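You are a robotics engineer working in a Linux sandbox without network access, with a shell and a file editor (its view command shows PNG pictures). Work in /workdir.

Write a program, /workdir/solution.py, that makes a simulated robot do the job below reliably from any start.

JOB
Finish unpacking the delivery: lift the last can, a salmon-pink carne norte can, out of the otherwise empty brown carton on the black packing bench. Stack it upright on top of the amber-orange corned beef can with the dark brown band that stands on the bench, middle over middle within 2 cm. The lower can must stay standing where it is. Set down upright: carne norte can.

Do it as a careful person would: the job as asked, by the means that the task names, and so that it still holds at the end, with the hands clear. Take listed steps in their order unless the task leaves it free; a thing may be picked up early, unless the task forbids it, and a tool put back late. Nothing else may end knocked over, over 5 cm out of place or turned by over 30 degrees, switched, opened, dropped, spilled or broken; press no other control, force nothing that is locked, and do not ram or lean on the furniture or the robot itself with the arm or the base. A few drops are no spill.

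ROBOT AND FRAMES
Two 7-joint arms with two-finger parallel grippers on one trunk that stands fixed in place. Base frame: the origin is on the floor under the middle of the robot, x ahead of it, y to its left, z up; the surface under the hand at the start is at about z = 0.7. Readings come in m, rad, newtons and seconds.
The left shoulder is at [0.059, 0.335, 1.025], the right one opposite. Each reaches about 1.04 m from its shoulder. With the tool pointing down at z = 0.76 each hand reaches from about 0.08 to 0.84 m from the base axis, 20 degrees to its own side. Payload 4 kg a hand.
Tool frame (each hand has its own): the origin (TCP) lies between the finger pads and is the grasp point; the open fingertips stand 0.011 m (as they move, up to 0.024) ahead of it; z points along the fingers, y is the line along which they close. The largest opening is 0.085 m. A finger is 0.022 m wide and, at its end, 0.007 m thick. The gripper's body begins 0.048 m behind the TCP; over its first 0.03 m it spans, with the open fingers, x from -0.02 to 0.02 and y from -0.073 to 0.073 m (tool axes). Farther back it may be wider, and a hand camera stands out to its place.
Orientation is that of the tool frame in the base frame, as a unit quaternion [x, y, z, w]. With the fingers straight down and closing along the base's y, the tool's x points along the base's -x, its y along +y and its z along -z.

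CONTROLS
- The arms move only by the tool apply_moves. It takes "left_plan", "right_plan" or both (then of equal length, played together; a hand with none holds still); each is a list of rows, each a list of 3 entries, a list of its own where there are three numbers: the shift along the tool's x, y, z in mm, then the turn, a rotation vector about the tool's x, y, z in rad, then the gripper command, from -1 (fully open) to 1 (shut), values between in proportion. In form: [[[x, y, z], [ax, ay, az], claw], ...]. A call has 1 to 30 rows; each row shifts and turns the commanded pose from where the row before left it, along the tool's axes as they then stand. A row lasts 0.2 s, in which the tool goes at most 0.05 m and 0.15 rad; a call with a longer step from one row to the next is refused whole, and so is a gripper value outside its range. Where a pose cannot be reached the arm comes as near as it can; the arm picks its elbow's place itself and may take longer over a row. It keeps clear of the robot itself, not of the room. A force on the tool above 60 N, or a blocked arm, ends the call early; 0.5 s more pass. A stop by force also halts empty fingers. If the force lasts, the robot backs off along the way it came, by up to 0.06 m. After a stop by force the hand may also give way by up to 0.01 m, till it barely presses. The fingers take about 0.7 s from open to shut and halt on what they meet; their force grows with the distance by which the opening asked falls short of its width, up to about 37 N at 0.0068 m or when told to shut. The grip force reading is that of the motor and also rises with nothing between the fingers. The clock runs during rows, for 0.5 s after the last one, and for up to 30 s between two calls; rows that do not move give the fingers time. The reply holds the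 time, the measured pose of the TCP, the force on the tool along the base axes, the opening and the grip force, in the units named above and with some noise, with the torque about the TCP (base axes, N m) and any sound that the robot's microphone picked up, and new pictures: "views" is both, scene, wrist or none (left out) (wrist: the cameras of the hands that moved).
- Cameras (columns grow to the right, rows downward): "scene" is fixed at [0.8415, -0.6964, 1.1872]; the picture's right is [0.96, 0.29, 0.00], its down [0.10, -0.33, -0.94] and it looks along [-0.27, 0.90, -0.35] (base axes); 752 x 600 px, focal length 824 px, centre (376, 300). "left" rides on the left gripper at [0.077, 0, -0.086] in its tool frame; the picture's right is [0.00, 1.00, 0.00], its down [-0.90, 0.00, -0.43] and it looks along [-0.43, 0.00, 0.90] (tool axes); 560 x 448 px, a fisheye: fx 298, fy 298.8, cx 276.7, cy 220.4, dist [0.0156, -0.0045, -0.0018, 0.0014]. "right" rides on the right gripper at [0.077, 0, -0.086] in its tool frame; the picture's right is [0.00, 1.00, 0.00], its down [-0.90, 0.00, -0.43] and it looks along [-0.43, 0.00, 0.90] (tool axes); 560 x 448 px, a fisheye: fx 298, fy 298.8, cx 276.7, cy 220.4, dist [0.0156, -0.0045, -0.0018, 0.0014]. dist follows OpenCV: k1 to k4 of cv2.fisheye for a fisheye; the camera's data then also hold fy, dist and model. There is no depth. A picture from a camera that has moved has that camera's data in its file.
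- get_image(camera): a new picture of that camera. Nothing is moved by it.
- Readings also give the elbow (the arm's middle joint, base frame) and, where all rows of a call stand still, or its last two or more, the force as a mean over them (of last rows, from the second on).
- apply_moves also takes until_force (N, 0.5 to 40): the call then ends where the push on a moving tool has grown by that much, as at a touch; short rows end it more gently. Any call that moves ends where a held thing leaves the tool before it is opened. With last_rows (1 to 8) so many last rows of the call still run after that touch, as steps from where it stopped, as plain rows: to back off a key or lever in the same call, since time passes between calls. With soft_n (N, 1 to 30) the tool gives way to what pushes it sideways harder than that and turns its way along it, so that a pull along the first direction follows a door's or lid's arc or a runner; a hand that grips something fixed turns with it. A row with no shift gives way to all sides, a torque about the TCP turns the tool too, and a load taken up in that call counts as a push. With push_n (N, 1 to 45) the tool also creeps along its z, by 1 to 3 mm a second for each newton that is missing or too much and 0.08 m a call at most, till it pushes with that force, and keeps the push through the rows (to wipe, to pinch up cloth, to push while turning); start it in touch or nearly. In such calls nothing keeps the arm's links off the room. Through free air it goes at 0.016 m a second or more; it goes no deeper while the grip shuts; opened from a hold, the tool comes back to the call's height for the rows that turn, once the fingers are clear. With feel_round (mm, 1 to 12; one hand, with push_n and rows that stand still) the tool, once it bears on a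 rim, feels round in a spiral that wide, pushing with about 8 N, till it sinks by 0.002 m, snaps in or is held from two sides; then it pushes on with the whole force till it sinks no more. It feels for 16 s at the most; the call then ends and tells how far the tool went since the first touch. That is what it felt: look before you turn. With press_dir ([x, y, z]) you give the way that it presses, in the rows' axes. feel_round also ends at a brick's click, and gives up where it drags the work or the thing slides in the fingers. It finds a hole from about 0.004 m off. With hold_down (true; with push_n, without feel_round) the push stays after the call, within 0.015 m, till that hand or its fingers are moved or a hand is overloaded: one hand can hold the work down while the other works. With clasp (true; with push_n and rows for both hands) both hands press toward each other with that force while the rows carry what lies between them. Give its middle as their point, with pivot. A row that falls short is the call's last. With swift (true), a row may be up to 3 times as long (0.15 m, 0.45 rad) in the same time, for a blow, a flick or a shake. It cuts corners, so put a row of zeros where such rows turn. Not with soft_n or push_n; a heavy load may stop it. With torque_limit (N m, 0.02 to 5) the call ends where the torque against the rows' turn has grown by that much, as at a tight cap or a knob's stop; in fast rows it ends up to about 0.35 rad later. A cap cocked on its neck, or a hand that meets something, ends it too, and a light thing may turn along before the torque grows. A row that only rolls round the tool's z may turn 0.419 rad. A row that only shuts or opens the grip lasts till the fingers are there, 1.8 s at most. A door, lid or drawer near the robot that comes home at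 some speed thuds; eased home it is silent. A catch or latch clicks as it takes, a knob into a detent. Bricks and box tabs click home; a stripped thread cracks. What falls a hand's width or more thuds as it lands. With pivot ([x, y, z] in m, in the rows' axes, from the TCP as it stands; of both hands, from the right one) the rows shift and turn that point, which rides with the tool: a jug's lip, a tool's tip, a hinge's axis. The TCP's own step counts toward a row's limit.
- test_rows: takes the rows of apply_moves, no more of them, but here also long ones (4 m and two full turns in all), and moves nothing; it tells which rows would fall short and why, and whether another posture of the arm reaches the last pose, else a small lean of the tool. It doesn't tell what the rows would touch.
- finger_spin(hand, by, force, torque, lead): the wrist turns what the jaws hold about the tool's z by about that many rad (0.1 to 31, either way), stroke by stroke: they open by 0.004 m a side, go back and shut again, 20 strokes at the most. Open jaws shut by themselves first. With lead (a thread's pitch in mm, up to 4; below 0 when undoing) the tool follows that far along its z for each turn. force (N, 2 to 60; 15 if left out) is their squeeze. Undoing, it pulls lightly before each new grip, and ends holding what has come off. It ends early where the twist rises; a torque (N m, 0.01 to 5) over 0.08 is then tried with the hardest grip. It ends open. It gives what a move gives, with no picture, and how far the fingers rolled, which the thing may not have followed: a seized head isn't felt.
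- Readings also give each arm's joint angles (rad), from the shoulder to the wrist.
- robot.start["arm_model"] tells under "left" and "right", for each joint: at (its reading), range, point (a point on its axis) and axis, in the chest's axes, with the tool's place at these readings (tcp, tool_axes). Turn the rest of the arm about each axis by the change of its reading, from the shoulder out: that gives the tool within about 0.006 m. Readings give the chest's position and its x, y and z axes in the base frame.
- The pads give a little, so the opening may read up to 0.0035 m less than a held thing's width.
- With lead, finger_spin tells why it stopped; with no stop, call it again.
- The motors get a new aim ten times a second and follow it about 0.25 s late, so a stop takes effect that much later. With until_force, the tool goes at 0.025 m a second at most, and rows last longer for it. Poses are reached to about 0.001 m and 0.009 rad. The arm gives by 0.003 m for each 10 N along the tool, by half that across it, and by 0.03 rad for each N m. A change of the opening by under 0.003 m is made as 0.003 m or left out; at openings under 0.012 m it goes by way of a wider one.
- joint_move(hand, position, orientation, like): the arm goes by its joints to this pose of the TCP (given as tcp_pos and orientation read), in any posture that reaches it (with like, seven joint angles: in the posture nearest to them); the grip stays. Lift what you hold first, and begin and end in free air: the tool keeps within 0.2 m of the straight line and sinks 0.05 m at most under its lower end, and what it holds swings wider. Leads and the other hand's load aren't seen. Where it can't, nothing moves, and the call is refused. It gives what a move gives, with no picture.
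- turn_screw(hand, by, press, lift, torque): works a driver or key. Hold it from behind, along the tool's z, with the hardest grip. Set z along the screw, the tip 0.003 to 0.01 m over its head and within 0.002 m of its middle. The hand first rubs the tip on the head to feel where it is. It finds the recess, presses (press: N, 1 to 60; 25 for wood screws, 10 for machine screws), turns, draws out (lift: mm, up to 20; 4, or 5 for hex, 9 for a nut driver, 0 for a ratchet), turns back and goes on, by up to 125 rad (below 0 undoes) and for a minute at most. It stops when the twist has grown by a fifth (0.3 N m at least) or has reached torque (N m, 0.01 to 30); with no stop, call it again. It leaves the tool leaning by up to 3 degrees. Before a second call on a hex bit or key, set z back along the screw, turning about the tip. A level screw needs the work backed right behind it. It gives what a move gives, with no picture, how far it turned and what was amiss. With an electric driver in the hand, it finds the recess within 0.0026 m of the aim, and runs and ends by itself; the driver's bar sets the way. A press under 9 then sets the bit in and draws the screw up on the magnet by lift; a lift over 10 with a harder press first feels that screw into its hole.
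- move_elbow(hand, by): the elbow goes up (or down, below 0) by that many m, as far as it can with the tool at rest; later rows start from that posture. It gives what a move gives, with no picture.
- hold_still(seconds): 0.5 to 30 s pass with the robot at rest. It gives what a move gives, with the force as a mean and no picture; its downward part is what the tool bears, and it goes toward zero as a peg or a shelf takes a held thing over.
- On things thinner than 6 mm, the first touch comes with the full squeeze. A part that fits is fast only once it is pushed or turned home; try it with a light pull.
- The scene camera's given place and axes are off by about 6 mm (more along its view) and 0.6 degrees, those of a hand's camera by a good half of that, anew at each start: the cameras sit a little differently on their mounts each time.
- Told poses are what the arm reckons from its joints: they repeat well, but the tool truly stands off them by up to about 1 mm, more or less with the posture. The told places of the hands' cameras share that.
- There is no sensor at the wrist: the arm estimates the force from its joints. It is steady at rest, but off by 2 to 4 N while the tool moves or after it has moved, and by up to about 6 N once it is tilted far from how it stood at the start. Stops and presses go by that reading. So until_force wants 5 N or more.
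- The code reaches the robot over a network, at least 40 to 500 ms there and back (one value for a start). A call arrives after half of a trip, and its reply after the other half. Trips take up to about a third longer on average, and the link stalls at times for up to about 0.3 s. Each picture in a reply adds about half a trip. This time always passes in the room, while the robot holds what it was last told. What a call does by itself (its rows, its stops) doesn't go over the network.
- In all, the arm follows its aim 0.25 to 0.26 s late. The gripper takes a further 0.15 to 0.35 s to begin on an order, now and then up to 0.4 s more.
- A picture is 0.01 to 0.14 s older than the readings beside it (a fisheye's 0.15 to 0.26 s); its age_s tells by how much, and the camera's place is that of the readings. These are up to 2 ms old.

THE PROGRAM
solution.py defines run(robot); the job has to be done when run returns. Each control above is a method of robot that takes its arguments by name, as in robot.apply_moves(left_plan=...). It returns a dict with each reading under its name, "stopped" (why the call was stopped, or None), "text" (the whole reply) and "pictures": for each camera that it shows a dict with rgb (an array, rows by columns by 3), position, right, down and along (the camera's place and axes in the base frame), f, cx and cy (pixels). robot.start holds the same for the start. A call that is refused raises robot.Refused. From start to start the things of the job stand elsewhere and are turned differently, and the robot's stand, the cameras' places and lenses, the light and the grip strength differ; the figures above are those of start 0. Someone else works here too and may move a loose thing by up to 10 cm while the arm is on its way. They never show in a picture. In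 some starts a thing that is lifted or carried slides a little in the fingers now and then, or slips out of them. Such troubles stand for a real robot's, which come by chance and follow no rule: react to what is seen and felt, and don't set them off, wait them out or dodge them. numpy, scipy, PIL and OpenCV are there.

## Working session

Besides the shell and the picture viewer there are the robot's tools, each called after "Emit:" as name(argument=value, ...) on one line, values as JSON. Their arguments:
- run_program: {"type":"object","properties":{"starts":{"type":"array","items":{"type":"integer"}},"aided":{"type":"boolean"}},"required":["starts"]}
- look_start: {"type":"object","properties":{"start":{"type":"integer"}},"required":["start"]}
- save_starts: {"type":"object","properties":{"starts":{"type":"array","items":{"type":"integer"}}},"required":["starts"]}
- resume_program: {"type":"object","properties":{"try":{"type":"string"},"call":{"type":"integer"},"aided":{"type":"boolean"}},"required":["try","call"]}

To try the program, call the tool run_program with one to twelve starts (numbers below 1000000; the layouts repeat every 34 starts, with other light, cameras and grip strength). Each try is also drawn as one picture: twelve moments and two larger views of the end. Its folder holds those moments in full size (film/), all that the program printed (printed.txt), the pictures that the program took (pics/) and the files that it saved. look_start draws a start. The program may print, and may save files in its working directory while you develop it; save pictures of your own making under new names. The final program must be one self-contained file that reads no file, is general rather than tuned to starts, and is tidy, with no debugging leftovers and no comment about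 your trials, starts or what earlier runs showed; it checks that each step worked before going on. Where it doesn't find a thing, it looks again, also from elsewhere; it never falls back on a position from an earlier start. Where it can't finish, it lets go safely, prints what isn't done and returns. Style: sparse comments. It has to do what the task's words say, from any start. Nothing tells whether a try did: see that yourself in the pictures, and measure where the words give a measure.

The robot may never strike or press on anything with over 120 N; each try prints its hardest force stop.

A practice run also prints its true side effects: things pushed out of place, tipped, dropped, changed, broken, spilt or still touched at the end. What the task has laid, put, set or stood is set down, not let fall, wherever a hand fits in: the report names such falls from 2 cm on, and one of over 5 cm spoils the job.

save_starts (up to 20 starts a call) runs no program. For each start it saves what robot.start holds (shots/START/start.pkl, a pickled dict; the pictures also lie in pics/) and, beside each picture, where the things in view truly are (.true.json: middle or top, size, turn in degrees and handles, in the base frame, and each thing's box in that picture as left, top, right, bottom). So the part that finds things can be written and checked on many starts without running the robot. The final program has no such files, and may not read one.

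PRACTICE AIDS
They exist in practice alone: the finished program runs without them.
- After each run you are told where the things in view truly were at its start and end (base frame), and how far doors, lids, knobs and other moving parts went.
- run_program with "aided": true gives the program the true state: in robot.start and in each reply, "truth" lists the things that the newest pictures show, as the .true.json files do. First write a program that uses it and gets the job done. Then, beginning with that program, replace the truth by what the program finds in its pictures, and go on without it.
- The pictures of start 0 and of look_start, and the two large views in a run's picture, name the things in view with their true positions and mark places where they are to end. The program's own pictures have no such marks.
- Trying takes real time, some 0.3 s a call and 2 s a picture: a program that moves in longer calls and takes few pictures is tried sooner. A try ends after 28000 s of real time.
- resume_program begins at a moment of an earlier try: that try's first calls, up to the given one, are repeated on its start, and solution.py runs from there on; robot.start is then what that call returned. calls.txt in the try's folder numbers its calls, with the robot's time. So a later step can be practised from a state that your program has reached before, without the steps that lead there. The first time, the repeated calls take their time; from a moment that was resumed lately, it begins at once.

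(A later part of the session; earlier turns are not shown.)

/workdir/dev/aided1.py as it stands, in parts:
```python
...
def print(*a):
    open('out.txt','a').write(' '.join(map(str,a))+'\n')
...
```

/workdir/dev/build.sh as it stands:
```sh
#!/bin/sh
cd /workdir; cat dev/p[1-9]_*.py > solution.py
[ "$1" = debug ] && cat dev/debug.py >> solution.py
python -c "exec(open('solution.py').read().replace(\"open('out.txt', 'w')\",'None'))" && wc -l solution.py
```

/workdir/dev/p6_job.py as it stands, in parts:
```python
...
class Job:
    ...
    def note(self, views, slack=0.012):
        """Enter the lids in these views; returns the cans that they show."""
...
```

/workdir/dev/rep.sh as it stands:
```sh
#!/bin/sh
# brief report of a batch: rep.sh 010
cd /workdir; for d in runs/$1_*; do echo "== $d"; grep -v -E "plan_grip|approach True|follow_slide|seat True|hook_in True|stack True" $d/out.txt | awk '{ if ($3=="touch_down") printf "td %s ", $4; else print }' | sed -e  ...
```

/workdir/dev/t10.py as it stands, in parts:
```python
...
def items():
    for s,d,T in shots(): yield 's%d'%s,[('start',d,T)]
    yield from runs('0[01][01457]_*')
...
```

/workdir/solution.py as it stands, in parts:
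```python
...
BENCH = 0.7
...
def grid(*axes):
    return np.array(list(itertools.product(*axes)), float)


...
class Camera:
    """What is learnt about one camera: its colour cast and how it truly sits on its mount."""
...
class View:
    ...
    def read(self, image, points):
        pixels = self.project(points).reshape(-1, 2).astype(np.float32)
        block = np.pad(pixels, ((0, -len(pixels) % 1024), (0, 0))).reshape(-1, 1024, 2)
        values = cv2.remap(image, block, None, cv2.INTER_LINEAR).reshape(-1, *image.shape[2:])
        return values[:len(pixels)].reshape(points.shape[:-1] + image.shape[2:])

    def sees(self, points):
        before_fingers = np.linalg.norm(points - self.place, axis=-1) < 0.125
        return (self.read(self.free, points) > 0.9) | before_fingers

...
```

```bash
cd /workdir; sh dev/rep.sh 015 | grep -v -E "survey|stacked_lid" | cut -c1-150 | head -70; sh dev/build.sh; cp solution.py dev/clean_v1.py
```

```text
== runs/015_start1
 17 48s take True [ 1. 0.5 -0.3] [-0.1 0. 0.2] 0.0527 | [933 8 748] t0 b [618 152]
 22 61s carry True 0 [ 0.7 -0. -0.2] [ 0.6 -0.1 -0.2] | [489 154 947] t1 b [618 152]
 26 68s line_up True [-57. -0. 56.8] 44.0 | [616 152 861] t0 b [618 152]
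== runs/015_start20
 18 54s take True [ 0.3 -0.4 0. ] [ 0.5 0.2 -0.9] 0.0527 | [883 -42 748] t0 b [ 651 -184]
 23 67s carry True 5 [ 1. -0.7 -0.2] [ 0.6 -0.4 -0.2] | [ 579 -191 948] t0 b [ 651 -184]
 27 73s line_up False [-34.9 0. 54.3] 30.0 | [ 651 -185 860] t3 b [ 651 -184]
 27 73s seat False | [ 651 -185 860] t3 b [ 651 -184]
 32 79s carry True 5 [ 0.8 -0.7 -0.2] [ 0.7 -0.2 -0.2] | [ 586 -190 949] t3 b [ 651 -184]
 36 85s line_up True [-32.3 -0. 55.9] 28.0 | [ 653 -185 862] t3 b [ 651 -184]
== runs/015_start23
 18 49s take True [ 1.8 -0.1 -0.1] [-0. 0.1 -0.4] 0.0528 | [ 883 -142 748] t0 b [501 78]
 23 62s carry True 20 [ 1.4 0.5 -0.4] [ 1. 0.4 -0.4] | [423 47 949] t0 b [501 78]
 27 69s line_up True [-31.3 0. 53.2] 31.1 | [501 77 862] t0 b [501 78]
== runs/015_start24
 18 46s take True [-1. 0. -0.3] [-0. 0. -0.2] 0.0528 | [883 -42 748] t0 b [469 23]
 23 58s carry True 20 [-0.6 -0.5 -0.4] [-0.9 0.7 -0.4] | [400 -1 948] t0 b [469 23]
 27 64s line_up True [-31. 0. 56.4] 29.0 | [469 23 860] t1 b [469 23]
== runs/015_start26
 18 47s take True [-1.4 0.8 -1.7] [-0.1 -0.1 -0.3] 0.0528 | [883 -92 749] t0 b [637 72]
 23 58s carry True 20 [-1.7 -0.1 0.1] [-0.8 0.4 0.1] | [565 46 949] t0 b [637 72]
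 27 64s line_up True [-30.1 0. 53.9] 30.7 | [637 72 863] t0 b [637 72]
== runs/015_start29
 17 47s take True [ 0.7 0.6 -0.9] [-0.4 -0. -0.5] 0.0528 | [883 -92 748] t0 b [663 -1]
 22 58s carry True 15 [-0.4 0.3 0. ] [0.9 0.2 0. ] | [590 -22 950] t0 b [663 -1]
 26 64s line_up True [-30.6 0. 53.9] 30.4 | [661 -2 863] t0 b [663 -1]
== runs/015_start30
 17 43s take True [-1. 1. -0.1] [-0.3 -0.1 -1.4] 0.0528 | [883 -42 748] t0 b [602 -18]
 22 54s carry True 15 [-1.4 0.3 -0.1] [-0.6 0.4 -0.1] | [532 -36 949] t0 b [602 -18]
 26 60s line_up True [-31. -0. 53.6] 30.1 | [603 -18 863] t0 b [602 -18]
== runs/015_start31
 19 51s take True [ 0.7 0.7 -0.3] [-0.1 -0. 0.3] 0.0528 | [884 -43 748] t0 b [636 114]
 24 62s carry True 20 [ 1.8 -0.7 0. ] [ 1.6 -1.2 0. ] | [566 87 949] t0 b [636 114]
 28 68s line_up True [-30. -0. 54.6] 30.0 | [637 112 863] t0 b [636 114]
== runs/015_start32
 19 51s take True [ 0.7 -2.2 -0.7] [-0.3 0. 1.4] 0.0527 | [883 -42 748] t0 b [571 -41]
 24 63s carry True 15 [-0.1 -1.5 -0.3] [-0.7 -1.2 -0.3] | [498 -62 950] t0 b [571 -41]
 28 69s line_up True [-32.4 -0. 58. ] 29.0 | [571 -41 860] t2 b [571 -41]
== runs/015_start33
 17 44s take True [ 1.6 -1. -0.4] [-0.1 -0.1 -0.4] 0.0528 | [883 -42 748] t0 b [ 505 -102]
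 22 56s carry True 15 [ 1.4 -1. 0.3] [ 1. -2. 0.3] | [ 435 -123 950] t1 b [ 505 -102]
 26 62s line_up True [-30.9 -0. 54.2] 30.0 | [ 506 -103 863] t0 b [ 505 -102]
1063 solution.py
```

Emit:
run_program(starts=[104,111])

```text
start 104: the program ran to its end; ended at 125 s after 56 calls; force stops 0; side effects: none; picture: runs/016_start104/film.png
truly, at the start (base frame, m): carne norte can middle [0.883, -0.042, 0.748], turned -90.0 degrees; corned beef can middle [0.585, 0.124, 0.744], turned 100.0 degrees; tomato sardine can middle [0.56, -0.18, 0.744], turned -90.0 degrees; can carton front flap middle [0.744, -0.05, 0.833], turned to 252.0 degrees (shut 0.0, open 130.0); corn chip bag middle [0.698, 0.345, 0.887], turned 101.0 degrees; corn chip bag middle [0.696, 0.355, 0.846], turned 90.0 degrees; can carton right flap middle [0.867, -0.233, 0.838], turned to 232.0 degrees (shut 0.0, open 130.0); cheese puff bag middle [0.681, 0.438, 0.877], turned -97.0 degrees; snack carton right flap middle [0.762, 0.206, 0.843], turned to 184.0 degrees (shut 0.0, open 130.0); snack carton front flap middle [0.616, 0.443, 0.792], turned to 250.0 degrees (shut 0.0, open 130.0); cracker bag middle [0.713, 0.37, 0.813], turned -76.0 degrees; can carton middle [0.84, -0.055, 0.786], turned -90.0 degrees
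truly, at the end (base frame, m): carne norte can middle [0.584, 0.124, 0.828], turned -62.0 degrees; corned beef can middle [0.585, 0.124, 0.744], turned 100.0 degrees; corn chip bag middle [0.698, 0.345, 0.887], turned 101.0 degrees; snack carton right flap middle [0.762, 0.206, 0.843], turned to 184.0 degrees (shut 0.0, open 130.0); corn chip bag middle [0.696, 0.355, 0.846], turned 90.0 degrees; cheese puff bag middle [0.681, 0.438, 0.877], turned -97.0 degrees; can carton left flap middle [0.839, 0.148, 0.904], turned to 118.0 degrees (shut 0.0, open 130.0); can carton front flap middle [0.745, -0.05, 0.833], turned to 252.0 degrees (shut 0.0, open 130.0); snack carton front flap middle [0.616, 0.443, 0.792], turned to 250.0 degrees (shut 0.0, open 130.0); cracker bag middle [0.713, 0.37, 0.813], turned -76.0 degrees; wafer bag middle [0.684, 0.544, 0.896], turned -101.0 degrees; mackerel can middle [0.515, 0.49, 0.744], turned -71.0 degrees; choco bite bag middle [0.843, 0.305, 0.876], turned -107.0 degrees; choco bite bag middle [0.714, 0.303, 0.751], turned -82.0 degrees; cheese puff bag middle [0.815, 0.346, 0.846], turned 85.0 degrees; milk candy bag middle [0.699, 0.552, 0.863], turned -14.0 degrees
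truly, parts that move: can carton front flap turns from 0 (shut) to 130 (open) degrees: 252 at the start, 252 to 252 on the way, 252 at the end; can carton right flap turns from 0 (shut) to 130 (open) degrees: 232 at the start, 232 to 232 on the way, 232 at the end; snack carton right flap turns from 0 (shut) to 130 (open) degrees: 184 at the start, 184 to 184 on the way, 184 at the end; snack carton front flap turns from 0 (shut) to 130 (open) degrees: 250 at the start, 250 to 250 on the way, 250 at the end; can carton left flap turns from 0 (shut) to 130 (open) degrees: 118 at the start, 118 to 118 on the way, 118 at the end; can carton back flap turns from 0 (shut) to 130 (open) degrees: 106 at the start, 106 to 106 on the way, 106 at the end
Done: the carne norte can stands on the corned beef can.

start 111: the program ran to its end; ended at 84 s after 38 calls; force stops 0; side effects: none; picture: runs/016_start111/film.png
truly, at the start (base frame, m): carne norte can middle [0.883, 0.008, 0.748], turned -90.0 degrees; corned beef can middle [0.505, 0.03, 0.744], turned 9.0 degrees; tomato sardine can middle [0.56, -0.13, 0.744], turned -90.0 degrees; corn chip bag middle [0.698, 0.395, 0.887], turned 101.0 degrees; corn chip bag middle [0.696, 0.405, 0.846], turned 90.0 degrees; snack carton right flap middle [0.762, 0.256, 0.843], turned to 184.0 degrees (shut 0.0, open 130.0); cheese puff bag middle [0.681, 0.488, 0.877], turned -97.0 degrees; can carton left flap middle [0.838, 0.198, 0.904], turned to 118.0 degrees (shut 0.0, open 130.0); cracker bag middle [0.713, 0.42, 0.813], turned -76.0 degrees; can carton front flap middle [0.744, 0.0, 0.833], turned to 252.0 degrees (shut 0.0, open 130.0); choco bite bag middle [0.714, 0.353, 0.751],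 turned -82.0 degrees; snack carton front flap middle [0.616, 0.493, 0.792], turned to 250.0 degrees (shut 0.0, open 130.0); choco bite bag middle [0.843, 0.355, 0.876], turned -107.0 degrees; cheese puff bag middle [0.815, 0.396, 0.846], turned 85.0 degrees; can carton right flap middle [0.867, -0.183, 0.838], turned to 232.0 degrees (shut 0.0, open 130.0); choco bite bag middle [0.703, 0.534, 0.839], turned 169.0 degrees
truly, at the end (base frame, m): carne norte can middle [0.503, 0.03, 0.828], turned -80.0 degrees; corned beef can middle [0.503, 0.03, 0.744], turned 10.0 degrees; tomato sardine can middle [0.56, -0.13, 0.744], turned -90.0 degrees; can carton front flap middle [0.744, 0.0, 0.833], turned to 252.0 degrees (shut 0.0, open 130.0); snack carton right flap middle [0.762, 0.256, 0.843], turned to 184.0 degrees (shut 0.0, open 130.0); can carton left flap middle [0.838, 0.198, 0.904], turned to 118.0 degrees (shut 0.0, open 130.0); can carton middle [0.84, -0.005, 0.786], turned -90.0 degrees; corn chip bag middle [0.698, 0.395, 0.887], turned 101.0 degrees; can carton right flap middle [0.867, -0.183, 0.838], turned to 232.0 degrees (shut 0.0, open 130.0)
truly, parts that move: snack carton right flap turns from 0 (shut) to 130 (open) degrees: 184 at the start, 184 to 184 on the way, 184 at the end; can carton left flap turns from 0 (shut) to 130 (open) degrees: 118 at the start, 118 to 118 on the way, 118 at the end; can carton front flap turns from 0 (shut) to 130 (open) degrees: 252 at the start, 252 to 252 on the way, 252 at the end; snack carton front flap turns from 0 (shut) to 130 (open) degrees: 250 at the start, 250 to 250 on the way, 250 at the end; can carton right flap turns from 0 (shut) to 130 (open) degrees: 232 at the start, 232 to 232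 on the way, 232 at the end; can carton back flap turns from 0 (shut) to 130 (open) degrees: 106 at the start, 106 to 106 on the way, 106 at the end
Done: the carne norte can stands on the corned beef can.
```

```bash
cd /workdir; cat dev/trace.py; cat dev/show.py; cat > dev/flap.py <<'EOF'
import pickle,sys,numpy as np
log=pickle.load(open(f'runs/{sys.argv[1]}/log.pkl','rb'))
last=None
for tag,r in log:
    for t in r.get('truth',[]):
        if t['name']=='snack carton right flap':
            k={a:b for a,b in t.items() if a not in('box','name')}
            if str(k)!=last: print(tag,k,np.round(r.get('left_tcp_pos',0),3),np.round(r.get('right_tcp_pos',0),3))
            last=str(k)
EOF
python dev/flap.py 014_start26 | cut -c1-330; python dev/flap.py 013_start20 | cut -c1-330; cut -c1-150 runs/013_start20/out.txt | grep -E "plan_re|DROP|stop|short"
```

```text
import sys,pickle,numpy as np
from scipy.spatial.transform import Rotation as Rot
np.set_printoptions(suppress=True,precision=1,linewidth=200)
L=pickle.load(open(f'runs/{sys.argv[1]}/log.pkl','rb')); h=sys.argv[2]; last=None
for i,(tag,r) in enumerate(L):
    if h+'_tcp_pos' in r: last=r
    if not int(sys.argv[3])<=i<=int(sys.argv[4]): continue
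    p=np.array(last[h+'_tcp_pos']); R=Rot.from_quat(last[h+'_orientation']).as_matrix()
    c=[t for t in r.get('truth',[]) if t['name']=='carne norte can']
    print(tag,list(r.get('pictures',{})),p*1000,'tilt %.1f'%np.degrees(np.arccos(-R[2,2])),last[h+'_force'],last[h+'_grip_width'],last[h+'_grasp_force'],(r.get('stopped') or '')[:18],*([(np.array(c[0]['centre'])-p)@R*1000,c[0]['tilt']] if c else []))
import pickle,sys,cv2,numpy as np
# show.py out run:tag:cam[:x0,y0,w] ...
ims=[];C={}
for a in sys.argv[2:]:
    f=a.split(':'); L=C.setdefault(f[0],pickle.load(open(f'runs/{f[0]}/log.pkl','rb')))
    r=[r for t,r in L if t==f[1] and f[2] in r['pictures']][-1]; im=r['pictures'][f[2]]['rgb']
    if len(f)>3:
        x,y,w=map(int,f[3].split(',')); im=im[y:y+w*4//5,x:x+w]
    im=cv2.resize(im,(560,448),interpolation=cv2.INTER_CUBIC); cv2.putText(im,' '.join(f[:3]),(5,18),0,0.55,(255,255,0),1); ims.append(im)
while len(ims)%3: ims.append(ims[0]*0)
cv2.imwrite(sys.argv[1],np.vstack([np.hstack(ims[i:i+3]) for i in range(0,len(ims),3)])[...,::-1])
start {'centre': [0.762, 0.156, 0.843], 'handles': [[0.762, 0.124, 0.841]], 'moves': 'turns', 'axis': [1.0, 0.0, 0.0], 'pivot': [0.643, 0.212, 0.847], 'now': 184.0, 'shut_open': [0.0, 130.0]} [0.428 0.167 1.078] [ 0.488 -0.237  1.024]
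move177 {'centre': [0.762, 0.156, 0.841], 'handles': [[0.762, 0.124, 0.837]], 'moves': 'turns', 'axis': [1.0, 0.0, 0.0], 'pivot': [0.643, 0.212, 0.847], 'now': 186.5, 'shut_open': [0.0, 130.0]} [0.63  0.074 0.85 ] [ 0.569 -0.114  1.025]
move180 {'centre': [0.762, 0.156, 0.838], 'handles': [[0.762, 0.125, 0.834]], 'moves': 'turns', 'axis': [1.0, 0.0, 0.0], 'pivot': [0.643, 0.212, 0.847], 'now': 188.8, 'shut_open': [0.0, 130.0]} [0.635 0.073 0.848] [ 0.569 -0.114  1.025]
move182 {'centre': [0.761, 0.16, 0.841], 'handles': [[0.76, 0.128, 0.838]], 'moves': 'turns', 'axis': [1.0, -0.01, 0.0], 'pivot': [0.642, 0.217, 0.847], 'now': 185.8, 'shut_open': [0.0, 130.0]} [0.634 0.073 0.848] [ 0.569 -0.114  1.025]
move183 {'centre': [0.761, 0.162, 0.862], 'handles': [[0.76, 0.131, 0.87]], 'moves': 'turns', 'axis': [1.0, -0.01, 0.0], 'pivot': [0.642, 0.217, 0.847], 'now': 164.9, 'shut_open': [0.0, 130.0]} [0.635 0.073 0.938] [ 0.569 -0.114  1.025]
start {'centre': [0.762, 0.206, 0.843], 'handles': [[0.762, 0.174, 0.841]], 'moves': 'turns', 'axis': [1.0, 0.0, 0.0], 'pivot': [0.643, 0.262, 0.847], 'now': 184.0, 'shut_open': [0.0, 130.0]} [0.442 0.126 1.05 ] [ 0.548 -0.345  0.994]
move44 {'centre': [0.762, 0.206, 0.841], 'handles': [[0.762, 0.174, 0.838]], 'moves': 'turns', 'axis': [1.0, 0.0, 0.0], 'pivot': [0.643, 0.262, 0.847], 'now': 186.1, 'shut_open': [0.0, 130.0]} [0.503 0.07  0.811] [ 0.499 -0.4    1.119]
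move142 {'centre': [0.763, 0.24, 0.795], 'handles': [[0.763, 0.228, 0.766]], 'moves': 'turns', 'axis': [1.0, 0.0, 0.0], 'pivot': [0.644, 0.261, 0.847], 'now': 247.9, 'shut_open': [0.0, 130.0]} [0.648 0.141 0.733] [ 0.499 -0.399  1.121]
   DROPPED [517  62 727] t90 b [ 651 -184]
 29    78s plan_rescue 'left' [554.3  70.4 729.3] 11 -30 | [517  62 727] t90 b [ 651 -184]
   short in rescue 30 [('left', array([4.1, 8.9, 4. ]), [0.237, 1.004, -0.506, 0.459, 0.122, 2.054, -0.735]), ('right', array([14.4, 23.1, -2.5]), [0.
   short in survey 31 [('left', array([ -0.2,   0.8, -12.7]), [0.246, 0.969, -0.424, 0.468, 0.047, 2.047, -0.719])] ] right_elbow: [0.1032, -0.333, 1.
 36    96s plan_rescue 'left' [502.7  59.7 729.3] 13 36 | [517  62 727] t90 b [ 651 -184]
 41   119s plan_rest 'left' [503.7  71.2 760.7] 40 -54 | [517  62 726] t90 b [ 651 -184]
   stop in rescue call 42 stopped in row 12 (left hand): the held thing left the tool; the commanded pose is now the measured one [0.4997, 0.0571, 0.8
   stop in lower call 44 stopped in row 21 (left hand): the force on the tool changed by as much as was asked; the commanded pose now lies on the row'
 57   155s plan_rescue 'right' [497.1  48.3 761.6] 45 54 | [496  51 744] t180 b [ 651 -184]
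 61   179s plan_rest 'right' [517.8  40.8 727.4] -20 -36 | [497  51 744] t180 b [ 651 -184]
   stop in lower call 64 stopped in row 17 (right hand): the held thing left the tool; the commanded pose is now the measured one [0.4996, 0.4, 1.1201
   short in top 67 [('right', array([  8.1,   4.9, -42.6]), [0.386, 1.199, -0.625, 0.284, 0.031, 2.063, -1.079])] lder); short by 0.015 m and 0.0 rad)
   short in survey 69 [('right', array([ 15.8,   7.2, -61.8]), [0.372, 1.169, -0.628, 0.323, 0.023, 2.049, -1.086])] lder); short by 0.013 m and 0.0 r
 77   215s plan_rescue 'right' [415.9  82.2 729.3] -27 27 | [425  73 727] t90 b [ 651 -184]
 82   240s plan_rest 'right' [483.2  64.6 757.5] -50 -63 | [426  75 726] t90 b [ 651 -184]
   stop in rescue call 83 stopped in row 5 (right hand): the held thing left the tool; the commanded pose is now the measured one [0.4987, 0.3994, 1.1
103   284s plan_rescue 'right' [417.4  76.4 729.3] -32 24 | [427  70 727] t90 b [ 651 -184]
108   315s plan_rest 'right' [485.2  64.6 756. ] -50 -66 | [427  71 726] t90 b [ 651 -184]
   stop in lower call 111 stopped in row 30 (right hand): the force on the tool changed by as much as was asked; the commanded pose now lies on the ro
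   DROPPED [634 140 727] t90 b [ 651 -184]
139   395s plan_rescue 'left' [646.4 145.  733.3] 23 -23 | [634 140 727] t90 b [ 651 -184]
144   420s plan_rest 'left' [617.1  63.7 754.1] 20 66 | [635 134 726] t90 b [ 651 -184]
   stop in rescue call 145 stopped in row 14 (left hand): the held thing left the tool; the commanded pose is now the measured one [0.647, 0.1417, 0.8
157   456s plan_rescue 'left' [605.3 139.1 759.9] -15 54 | [604 140 744] t180 b [ 651 -184]
161   479s plan_rest 'left' [501.4  67.1 727.4] 0 -36 | [604 139 744] t180 b [ 651 -184]
   stop in rescue call 163 stopped in row 14 (left hand): the held thing left the tool; the commanded pose is now the measured one [0.5008, 0.0666, 0.
188   546s plan_rescue 'right' [344.3  64.  729.3] 4 36 | [361  64 727] t90 b [ 651 -184]
193   575s plan_rest 'right' [487.6  64.5 756.3] -30 -54 | [361  65 726] t90 b [ 651 -184]
   stop in rescue call 194 stopped in row 7 (right hand): the held thing left the tool; the commanded pose is now the measured one [0.5001, 0.4009, 1.
```

```bash
cd /workdir; python - <<'EOF'
import pickle
L=pickle.load(open('runs/015_start26/log.pkl','rb'))
print([(t,list(r.get('pictures',{}))) for t,r in L if r.get('pictures')])
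EOF
python dev/show.py dev/m0.png 015_start26:survey7:left 015_start26:survey8:right 015_start26:survey9:scene 015_start26:top3:left 015_start26:top4:right 015_start26:start:left 2>&1 | tail -3
```

```text
[('start', ['scene', 'right', 'left']), ('top4', ['left']), ('top5', ['right']), ('survey8', ['left']), ('survey9', ['right']), ('survey10', ['scene']), ('approach12', ['right']), ('approach14', ['right']), ('approach16', ['right']), ('take17', ['right']), ('carry22', ['right']), ('carry23', ['left']), ('follow_slide26', ['right']), ('line_up27', ['left']), ('stacked_lid36', ['right'])]
    r=[r for t,r in L if t==f[1] and f[2] in r['pictures']][-1]; im=r['pictures'][f[2]]['rgb']
      ~~~~~~~~~~~~~~~~~~~~~~~~~~~~~~~~~~~~~~~~~~~~~~~~~~~~~^^^^
IndexError: list index out of range
```

```bash
cd /workdir; python dev/show.py dev/m0.png 015_start26:survey8:left 015_start26:survey9:right 015_start26:survey10:scene 015_start26:top4:left 015_start26:top5:right 015_start26:line_up27:left 2>&1 | tail -3
```

```text
(no output)
```

View /workdir/dev/m0.png

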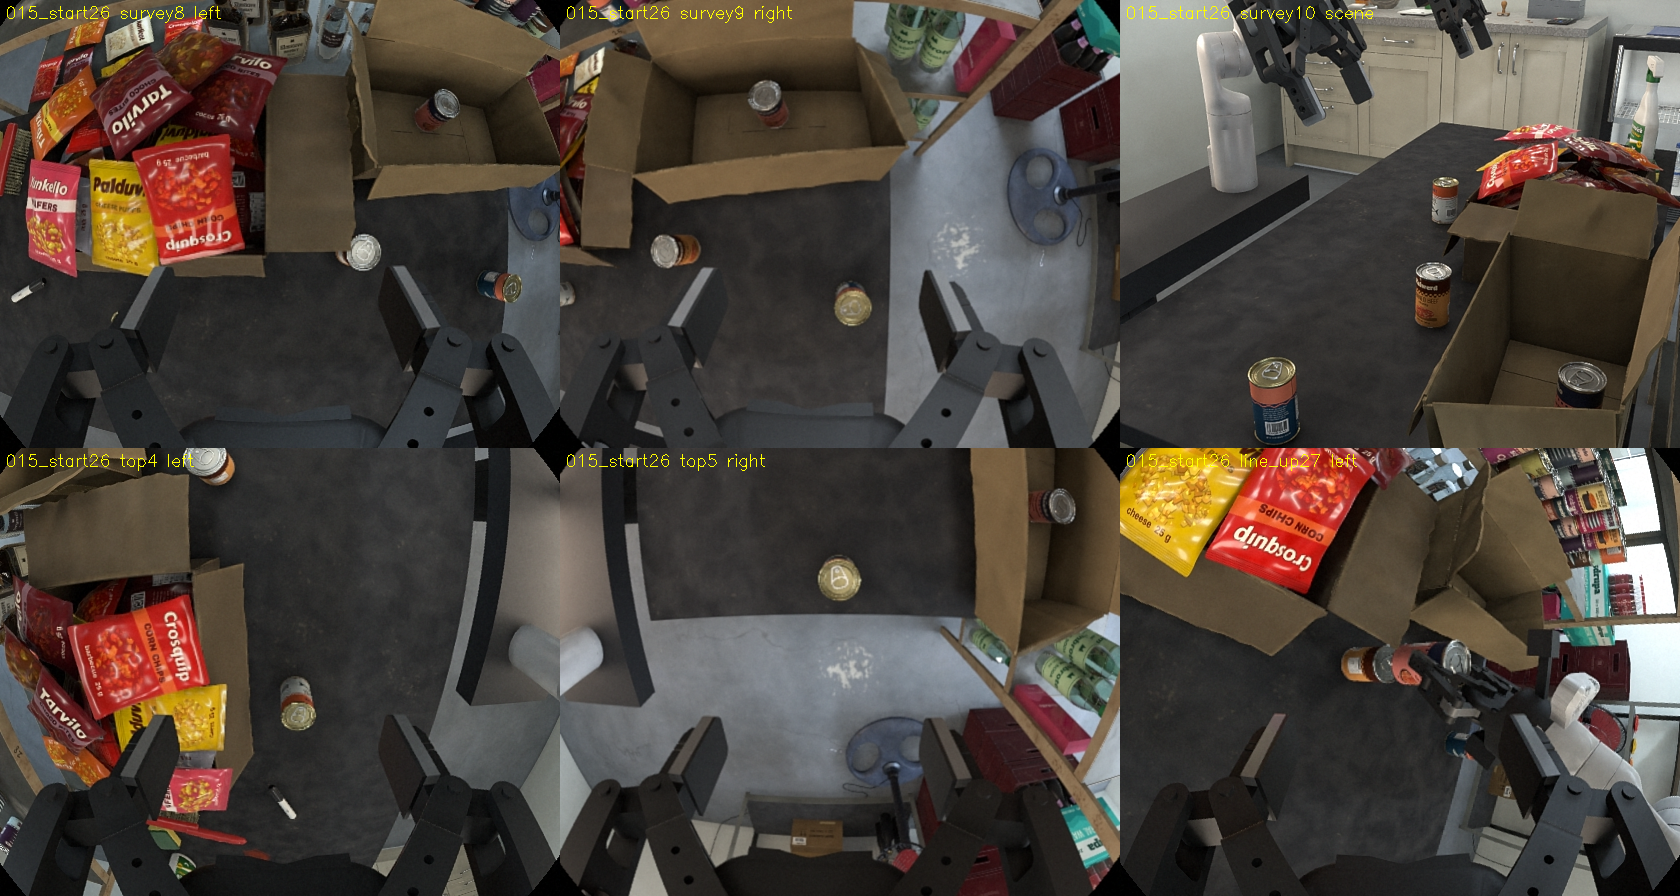

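```bash
cd /workdir; cat > dev/t19.py <<'EOF'
import pickle,sys,glob,time
src=open('solution.py').read().split('# ---- dev only')[0]
exec(src)
def views_of(run):
    L=pickle.load(open(f'{run}/log.pkl','rb')); cams={n:Camera() for n in ('left','right','scene')}
    rd={}; out=[]
    for t,r in L:
        rd.update(r)
        if t.startswith('approach') or t.startswith('rescue'): break
        for n,p in r.get('pictures',{}).items(): out.append((t,View(n,p,rd,cams[n])))
    return out,{t['name']:t for _,r in L[:12] for t in r.get('truth',[])}
if __name__=='__main__':
  for run in sorted(glob.glob('runs/015_*')+glob.glob('runs/011_*')):
    V,T=views_of(run); c=np.array(T['snack carton right flap']['centre'])
    pts=c+grid(np.linspace(-0.1,0.0,6),np.linspace(-0.04,0.03,5),[0])
    bench=grid(np.arange(0.35, 0.6, 0.01), np.arange(-0.1, 0.2, 0.01), [BENCH])
    s=run[5:]
    for t,v in V[-3:]:
        im=cv2.GaussianBlur(v.log,(0,0),1.2)
        a=v.read(im,pts); b=v.read(im,bench)[v.sees(bench)]
        rb=a[:,0]-a[:,2]; rg=a[:,0]-a[:,1]
        s+=' | %s rb %.2f %.2f rg %.2f bench %.2f'%(v.name[0],np.percentile(rb,10),np.median(rb),np.median(rg),np.percentile(b[:,0]-b[:,2],90))
    print(s)
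EOF
python dev/t19.py
```

```text
011_start1 | l rb 0.34 0.36 rg 0.13 bench 0.04 | r rb 0.32 0.35 rg 0.13 bench 0.05 | s rb 0.32 0.34 rg 0.12 bench 0.07
011_start15 | l rb 0.35 0.37 rg 0.14 bench 0.05 | r rb 0.00 0.35 rg 0.12 bench 0.04 | s rb 0.32 0.34 rg 0.12 bench 0.03
011_start17 | l rb 0.33 0.35 rg 0.13 bench 0.04 | r rb 0.00 0.33 rg 0.12 bench 0.03 | s rb 0.30 0.33 rg 0.12 bench 0.03
011_start18 | l rb 0.31 0.33 rg 0.12 bench 0.08 | r rb 0.30 0.32 rg 0.11 bench 0.05 | s rb 0.05 0.32 rg 0.11 bench 0.05
011_start19 | l rb 0.33 0.35 rg 0.13 bench 0.04 | r rb 0.33 0.35 rg 0.12 bench 0.04 | s rb 0.31 0.33 rg 0.12 bench 0.04
011_start20 | l rb 0.14 0.29 rg 0.10 bench 0.04 | r rb 0.00 0.00 rg 0.00 bench 0.03 | s rb 0.28 0.32 rg 0.11 bench 0.05
011_start21 | l rb 0.34 0.36 rg 0.13 bench 0.07 | r rb 0.31 0.33 rg 0.12 bench 0.06 | s rb 0.31 0.33 rg 0.11 bench 0.29
011_start22 | l rb 0.34 0.36 rg 0.13 bench 0.05 | r rb 0.15 0.34 rg 0.12 bench 0.04 | s rb 0.31 0.33 rg 0.12 bench 0.03
015_start1 | l rb 0.34 0.35 rg 0.13 bench 0.04 | r rb 0.33 0.35 rg 0.13 bench 0.04 | s rb 0.31 0.34 rg 0.12 bench 0.08
015_start20 | l rb 0.29 0.32 rg 0.11 bench 0.07 | r rb 0.27 0.30 rg 0.10 bench 0.05 | s rb 0.28 0.33 rg 0.11 bench 0.05
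015_start23 | l rb 0.31 0.33 rg 0.12 bench 0.06 | r rb 0.30 0.32 rg 0.11 bench 0.03 | s rb 0.29 0.31 rg 0.11 bench 0.40
015_start24 | l rb 0.34 0.35 rg 0.13 bench 0.15 | r rb 0.32 0.34 rg 0.12 bench 0.04 | s rb 0.31 0.33 rg 0.11 bench 0.30
015_start26 | l rb 0.34 0.35 rg 0.13 bench 0.05 | r rb 0.32 0.33 rg 0.12 bench 0.03 | s rb 0.30 0.33 rg 0.12 bench 0.02
015_start29 | l rb 0.30 0.33 rg 0.12 bench 0.06 | r rb 0.29 0.32 rg 0.11 bench 0.05 | s rb 0.29 0.32 rg 0.11 bench 0.02
015_start30 | l rb 0.36 0.37 rg 0.14 bench 0.05 | r rb 0.35 0.36 rg 0.13 bench 0.03 | s rb 0.33 0.34 rg 0.12 bench 0.02
015_start31 | l rb 0.32 0.34 rg 0.12 bench 0.07 | r rb 0.31 0.33 rg 0.12 bench 0.05 | s rb 0.28 0.32 rg 0.12 bench 0.02
015_start32 | l rb 0.34 0.35 rg 0.13 bench 0.04 | r rb 0.32 0.33 rg 0.12 bench 0.04 | s rb 0.32 0.34 rg 0.12 bench 0.35
015_start33 | l rb 0.36 0.38 rg 0.14 bench 0.05 | r rb 0.34 0.35 rg 0.13 bench 0.04 | s rb 0.33 0.34 rg 0.12 bench 0.03
```

```bash
cd /workdir; cat > dev/t20.py <<'EOF'
exec(open('dev/t19.py').read().split("if __name__")[0])
def cardboard(views):
    points = grid(np.arange(0.4, 0.9, 0.005), np.arange(-0.45, 0.5, 0.005), BENCH + np.arange(0.03, 0.2, 0.005))
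    shown = np.zeros(len(points))
    for view in views:
        red, green, blue = np.moveaxis(cv2.blur(view.log, (3, 3)), -1, 0)
        brown = (np.hypot(red - green - 0.12, green - blue - 0.22) < 0.11).astype(np.float32)
        brown = cv2.dilate(cv2.erode(brown, np.ones((3, 3))), np.ones((5, 5)))
        seen = view.read(view.free, points) > 0.9
        keep = ~seen | (view.read(brown, points) > 0.5)
        points, shown = points[keep], (shown + seen)[keep]
    return points[shown >= 3]
ims=[]
for run in sys.argv[1:]:
    V,T=views_of('runs/'+run)
    job=Job.__new__(Job); job.cans=[]; job.rig=type('R',(),{})(); job.rig.cameras={v.name:v.camera for _,v in V}
    job.note([v for _,v in V[:5]],0.03); job.note([v for _,v in V[5:]],0.018)
    t0=time.time(); P=cardboard([v for _,v in V[-3:]]); dt=time.time()-t0
    H=np.zeros((100,190)); ij=np.round((P[:,:2]-[0.4,-0.45])/0.005).astype(int); np.maximum.at(H,(ij[:,0],ij[:,1]),P[:,2]-BENCH)
    im=cv2.applyColorMap((H/0.2*255).astype(np.uint8),cv2.COLORMAP_JET); im[H==0]=0; im=cv2.resize(im,None,fx=3,fy=3,interpolation=cv2.INTER_NEAREST)
    px=lambda p:(int((p[1]+0.45)/0.005*3+1),int((p[0]-0.4)/0.005*3+1))
    c=np.array(T['snack carton right flap']['centre']); cv2.rectangle(im,px(c+[-0.119,-0.056,0]),px(c+[0.119,0.056,0]),(255,255,255),1)
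    for n in('corned beef can','carne norte can','tomato sardine can'):
        if n in T: cv2.circle(im,px(T[n]['centre']),16,(255,255,255),1)
    im=im[::-1,::-1].copy(); cv2.putText(im,run,(5,290),0,0.5,(255,255,255)); ims.append(im); print(run,len(P),round(dt,2))
while len(ims)%3: ims.append(ims[0]*0)
cv2.imwrite('dev/m0.png',np.vstack([np.hstack(ims[i:i+3]) for i in range(0,len(ims),3)]))
EOF
python dev/t20.py 015_start1 015_start20 015_start23 015_start24 015_start26 015_start29 015_start30 015_start31 015_start32
```

```text
015_start1 71707 0.26
015_start20 80619 0.25
015_start23 103757 0.27
015_start24 99099 0.27
015_start26 99179 0.31
015_start29 92501 0.27
015_start30 111229 0.27
015_start31 72241 0.28
015_start32 101039 0.29
```

View /workdir/dev/m0.png

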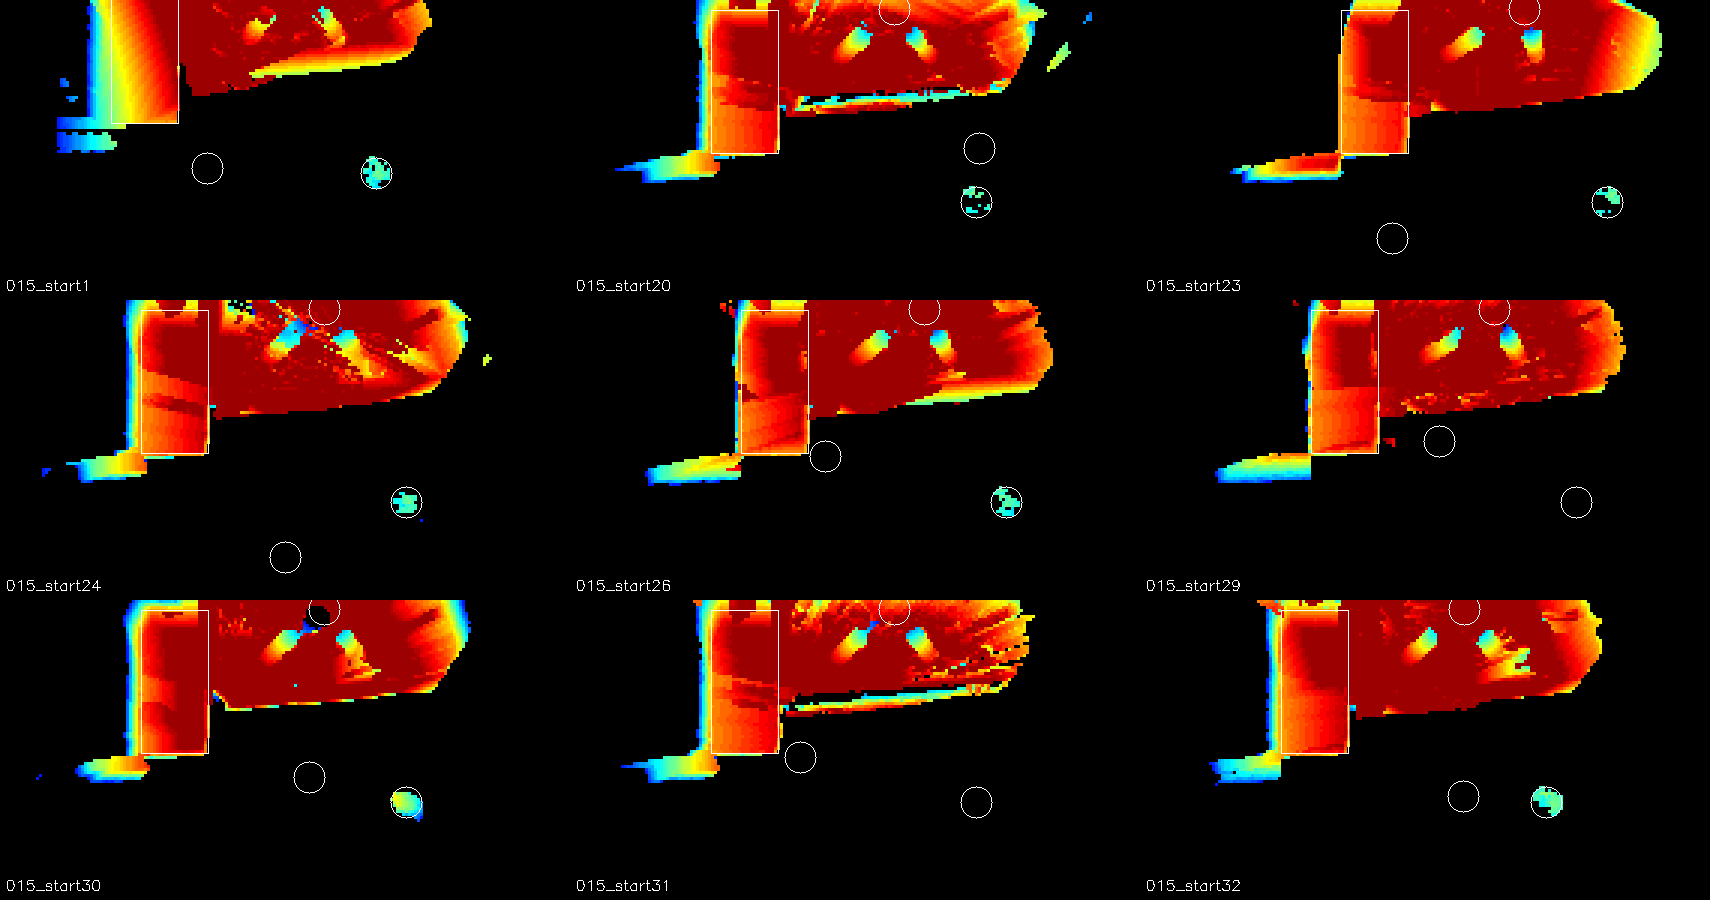

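```bash
cd /workdir; python dev/trace.py 013_start20 left 38 43 | cut -c1-200; echo; python dev/trace.py 013_start20 right 60 65 | cut -c1-200; echo;  python dev/trace.py 013_start20 right 80 84 | cut -c1-200; echo; python dev/trace.py 013_start20 left 142 146 | cut -c1-200; echo; python dev/trace.py 013_start20 left 160 164 | cut -c1-200; grep -c "left the tool" runs/*/calls.txt | grep -v ":0"; grep -c "held thing" runs/*/out.txt | grep -v ":0"
```

```text
move38 [] [502.3  59.3 874.8] tilt 35.9 [-3.7, 0.0, 2.3] 0.0752 0.1  [-74.5   0.2 128.5] 90
move39 [] [500.8  58.3 729.4] tilt 35.9 [-1.8, -2.3, 3.2] 0.0752 0.1  [12.1 -0.  11.7] 90
move40 [] [500.8  58.3 729.7] tilt 35.9 [-1.7, -2.3, 3.2] 0.0752 0.1  [11.9 -0.  11.9] 90
move41 [] [501.   58.  729.8] tilt 36.0 [-1.3, -0.5, 5.4] 0.0525 38.5  [11.1 -0.4 12.8] 90
move42 [] [499.7  57.1 883.7] tilt 36.2 [-2.1, -1.0, 0.2] 0.0344 1.9 stopped in row 12  [-86.6   4.7 109.8] 180
move43 [] [504.1  71.1 901. ] tilt 53.9 [0.3, -1.6, 2.6] 0.0 31.3  [115.6  10.3 107.9] 180

move60 [] [495.3  47.8 761.3] tilt 53.9 [0.8, -2.4, 0.8] 0.0752 0.1  [-12.4  -1.8  12.4] 180
move61 [] [495.4  48.4 762. ] tilt 53.8 [0.1, -1.1, 2.9] 0.0525 38.8  [-12.8  -0.7  13. ] 180
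move62 [] [495.4  47.1 921.5] tilt 53.8 [0.5, -1.6, -3.3] 0.0525 38.9  [-13.5  -0.2  12.9] 180
move63 [] [517.7  40.5 921.4] tilt 36.1 [-0.4, -0.5, 1.5] 0.0525 38.2  [-12.5  -0.4  13.3] 90
move64 [] [517.7  41.4 844.9] tilt 36.2 [-0.2, -0.9, 4.0] 0.0416 0.0 stopped in row 17  [ -8.5   1.1 151.1] 88
move65 [] [517.8  41.5 845. ] tilt 36.1 [-0.2, -0.7, 3.8] 0.0752 0.0  [ -9.6   2.2 153.1] 90

move80 [] [413.4  81.4 729.4] tilt 26.6 [2.3, -0.4, 0.3] 0.0752 0.2  [11.6  2.3  8.5] 90
move81 [] [413.4  81.5 729.8] tilt 26.6 [2.2, -0.3, 0.3] 0.0752 0.0  [11.4  2.3  8.9] 90
move82 [] [413.3  81.8 729.6] tilt 26.6 [2.3, 0.5, 0.0] 0.0525 37.7  [11.3  0.2  9.7] 90
move83 [] [413.1  81.5 790.4] tilt 26.6 [2.8, -0.9, -1.1] 0.0 26.2 stopped in row 5 ( [-12.6   3.7  64.6] 90
move84 [] [ 412.5   82.2 1020.1] tilt 26.7 [1.6, -0.6, -0.4] 0.0 29.9  [-115.1    3.6  270.2] 90

move142 [] [647.7 141.2 732.8] tilt 26.6 [-0.6, -0.2, 1.3] 0.0752 0.0  [-10.   -5.3   9.8] 90
move143 [] [648.  141.2 733.6] tilt 26.6 [-0.6, -0.2, 1.2] 0.0752 0.1  [-9.9 -5.6 10.6] 90
move144 [] [648.  140.9 733.7] tilt 26.4 [-1.5, -0.8, 1.6] 0.0527 39.0  [-10.2  -0.3  13.1] 90
move145 [] [647.  141.7 892.9] tilt 26.4 [-0.2, -0.9, 0.9] 0.0389 1.7 stopped in row 14  [ 19.1  -2.8 151.6] 171
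move146 [] [617.1  63.7 894.4] tilt 65.9 [-2.7, -0.2, 4.4] 0.0 32.2  [-130.9  -46.5   75.8] 180

move160 [] [604.  138.4 759.9] tilt 53.9 [-1.8, -2.5, 3.9] 0.0748 0.0 
move161 [] [604.1 138.9 760.5] tilt 53.9 [-1.8, -3.1, 3.7] 0.0527 39.1  [-13.4  -0.1   9.6] 180
move162 [] [604.  138.9 919.5] tilt 53.8 [-3.8, -2.6, 0.3] 0.0527 38.9  [-13.3  -0.1   9.7] 180
move163 [] [500.8  66.6 920. ] tilt 35.9 [1.0, -2.2, -0.9] 0.0428 0.1 stopped in row 14  [ 12.8  -0.9 220.3] 80
move164 [] [501.3  66.4 965.4] tilt 35.9 [1.0, -2.4, -1.4] 0.0 20.6  [ 26.1   1.1 275.4] 90
runs/005_start10/out.txt:1
runs/005_start27/out.txt:1
runs/007_start1/out.txt:1
runs/011_start1/out.txt:2
runs/011_start18/out.txt:1
runs/013_start18/out.txt:1
runs/013_start20/out.txt:6
```

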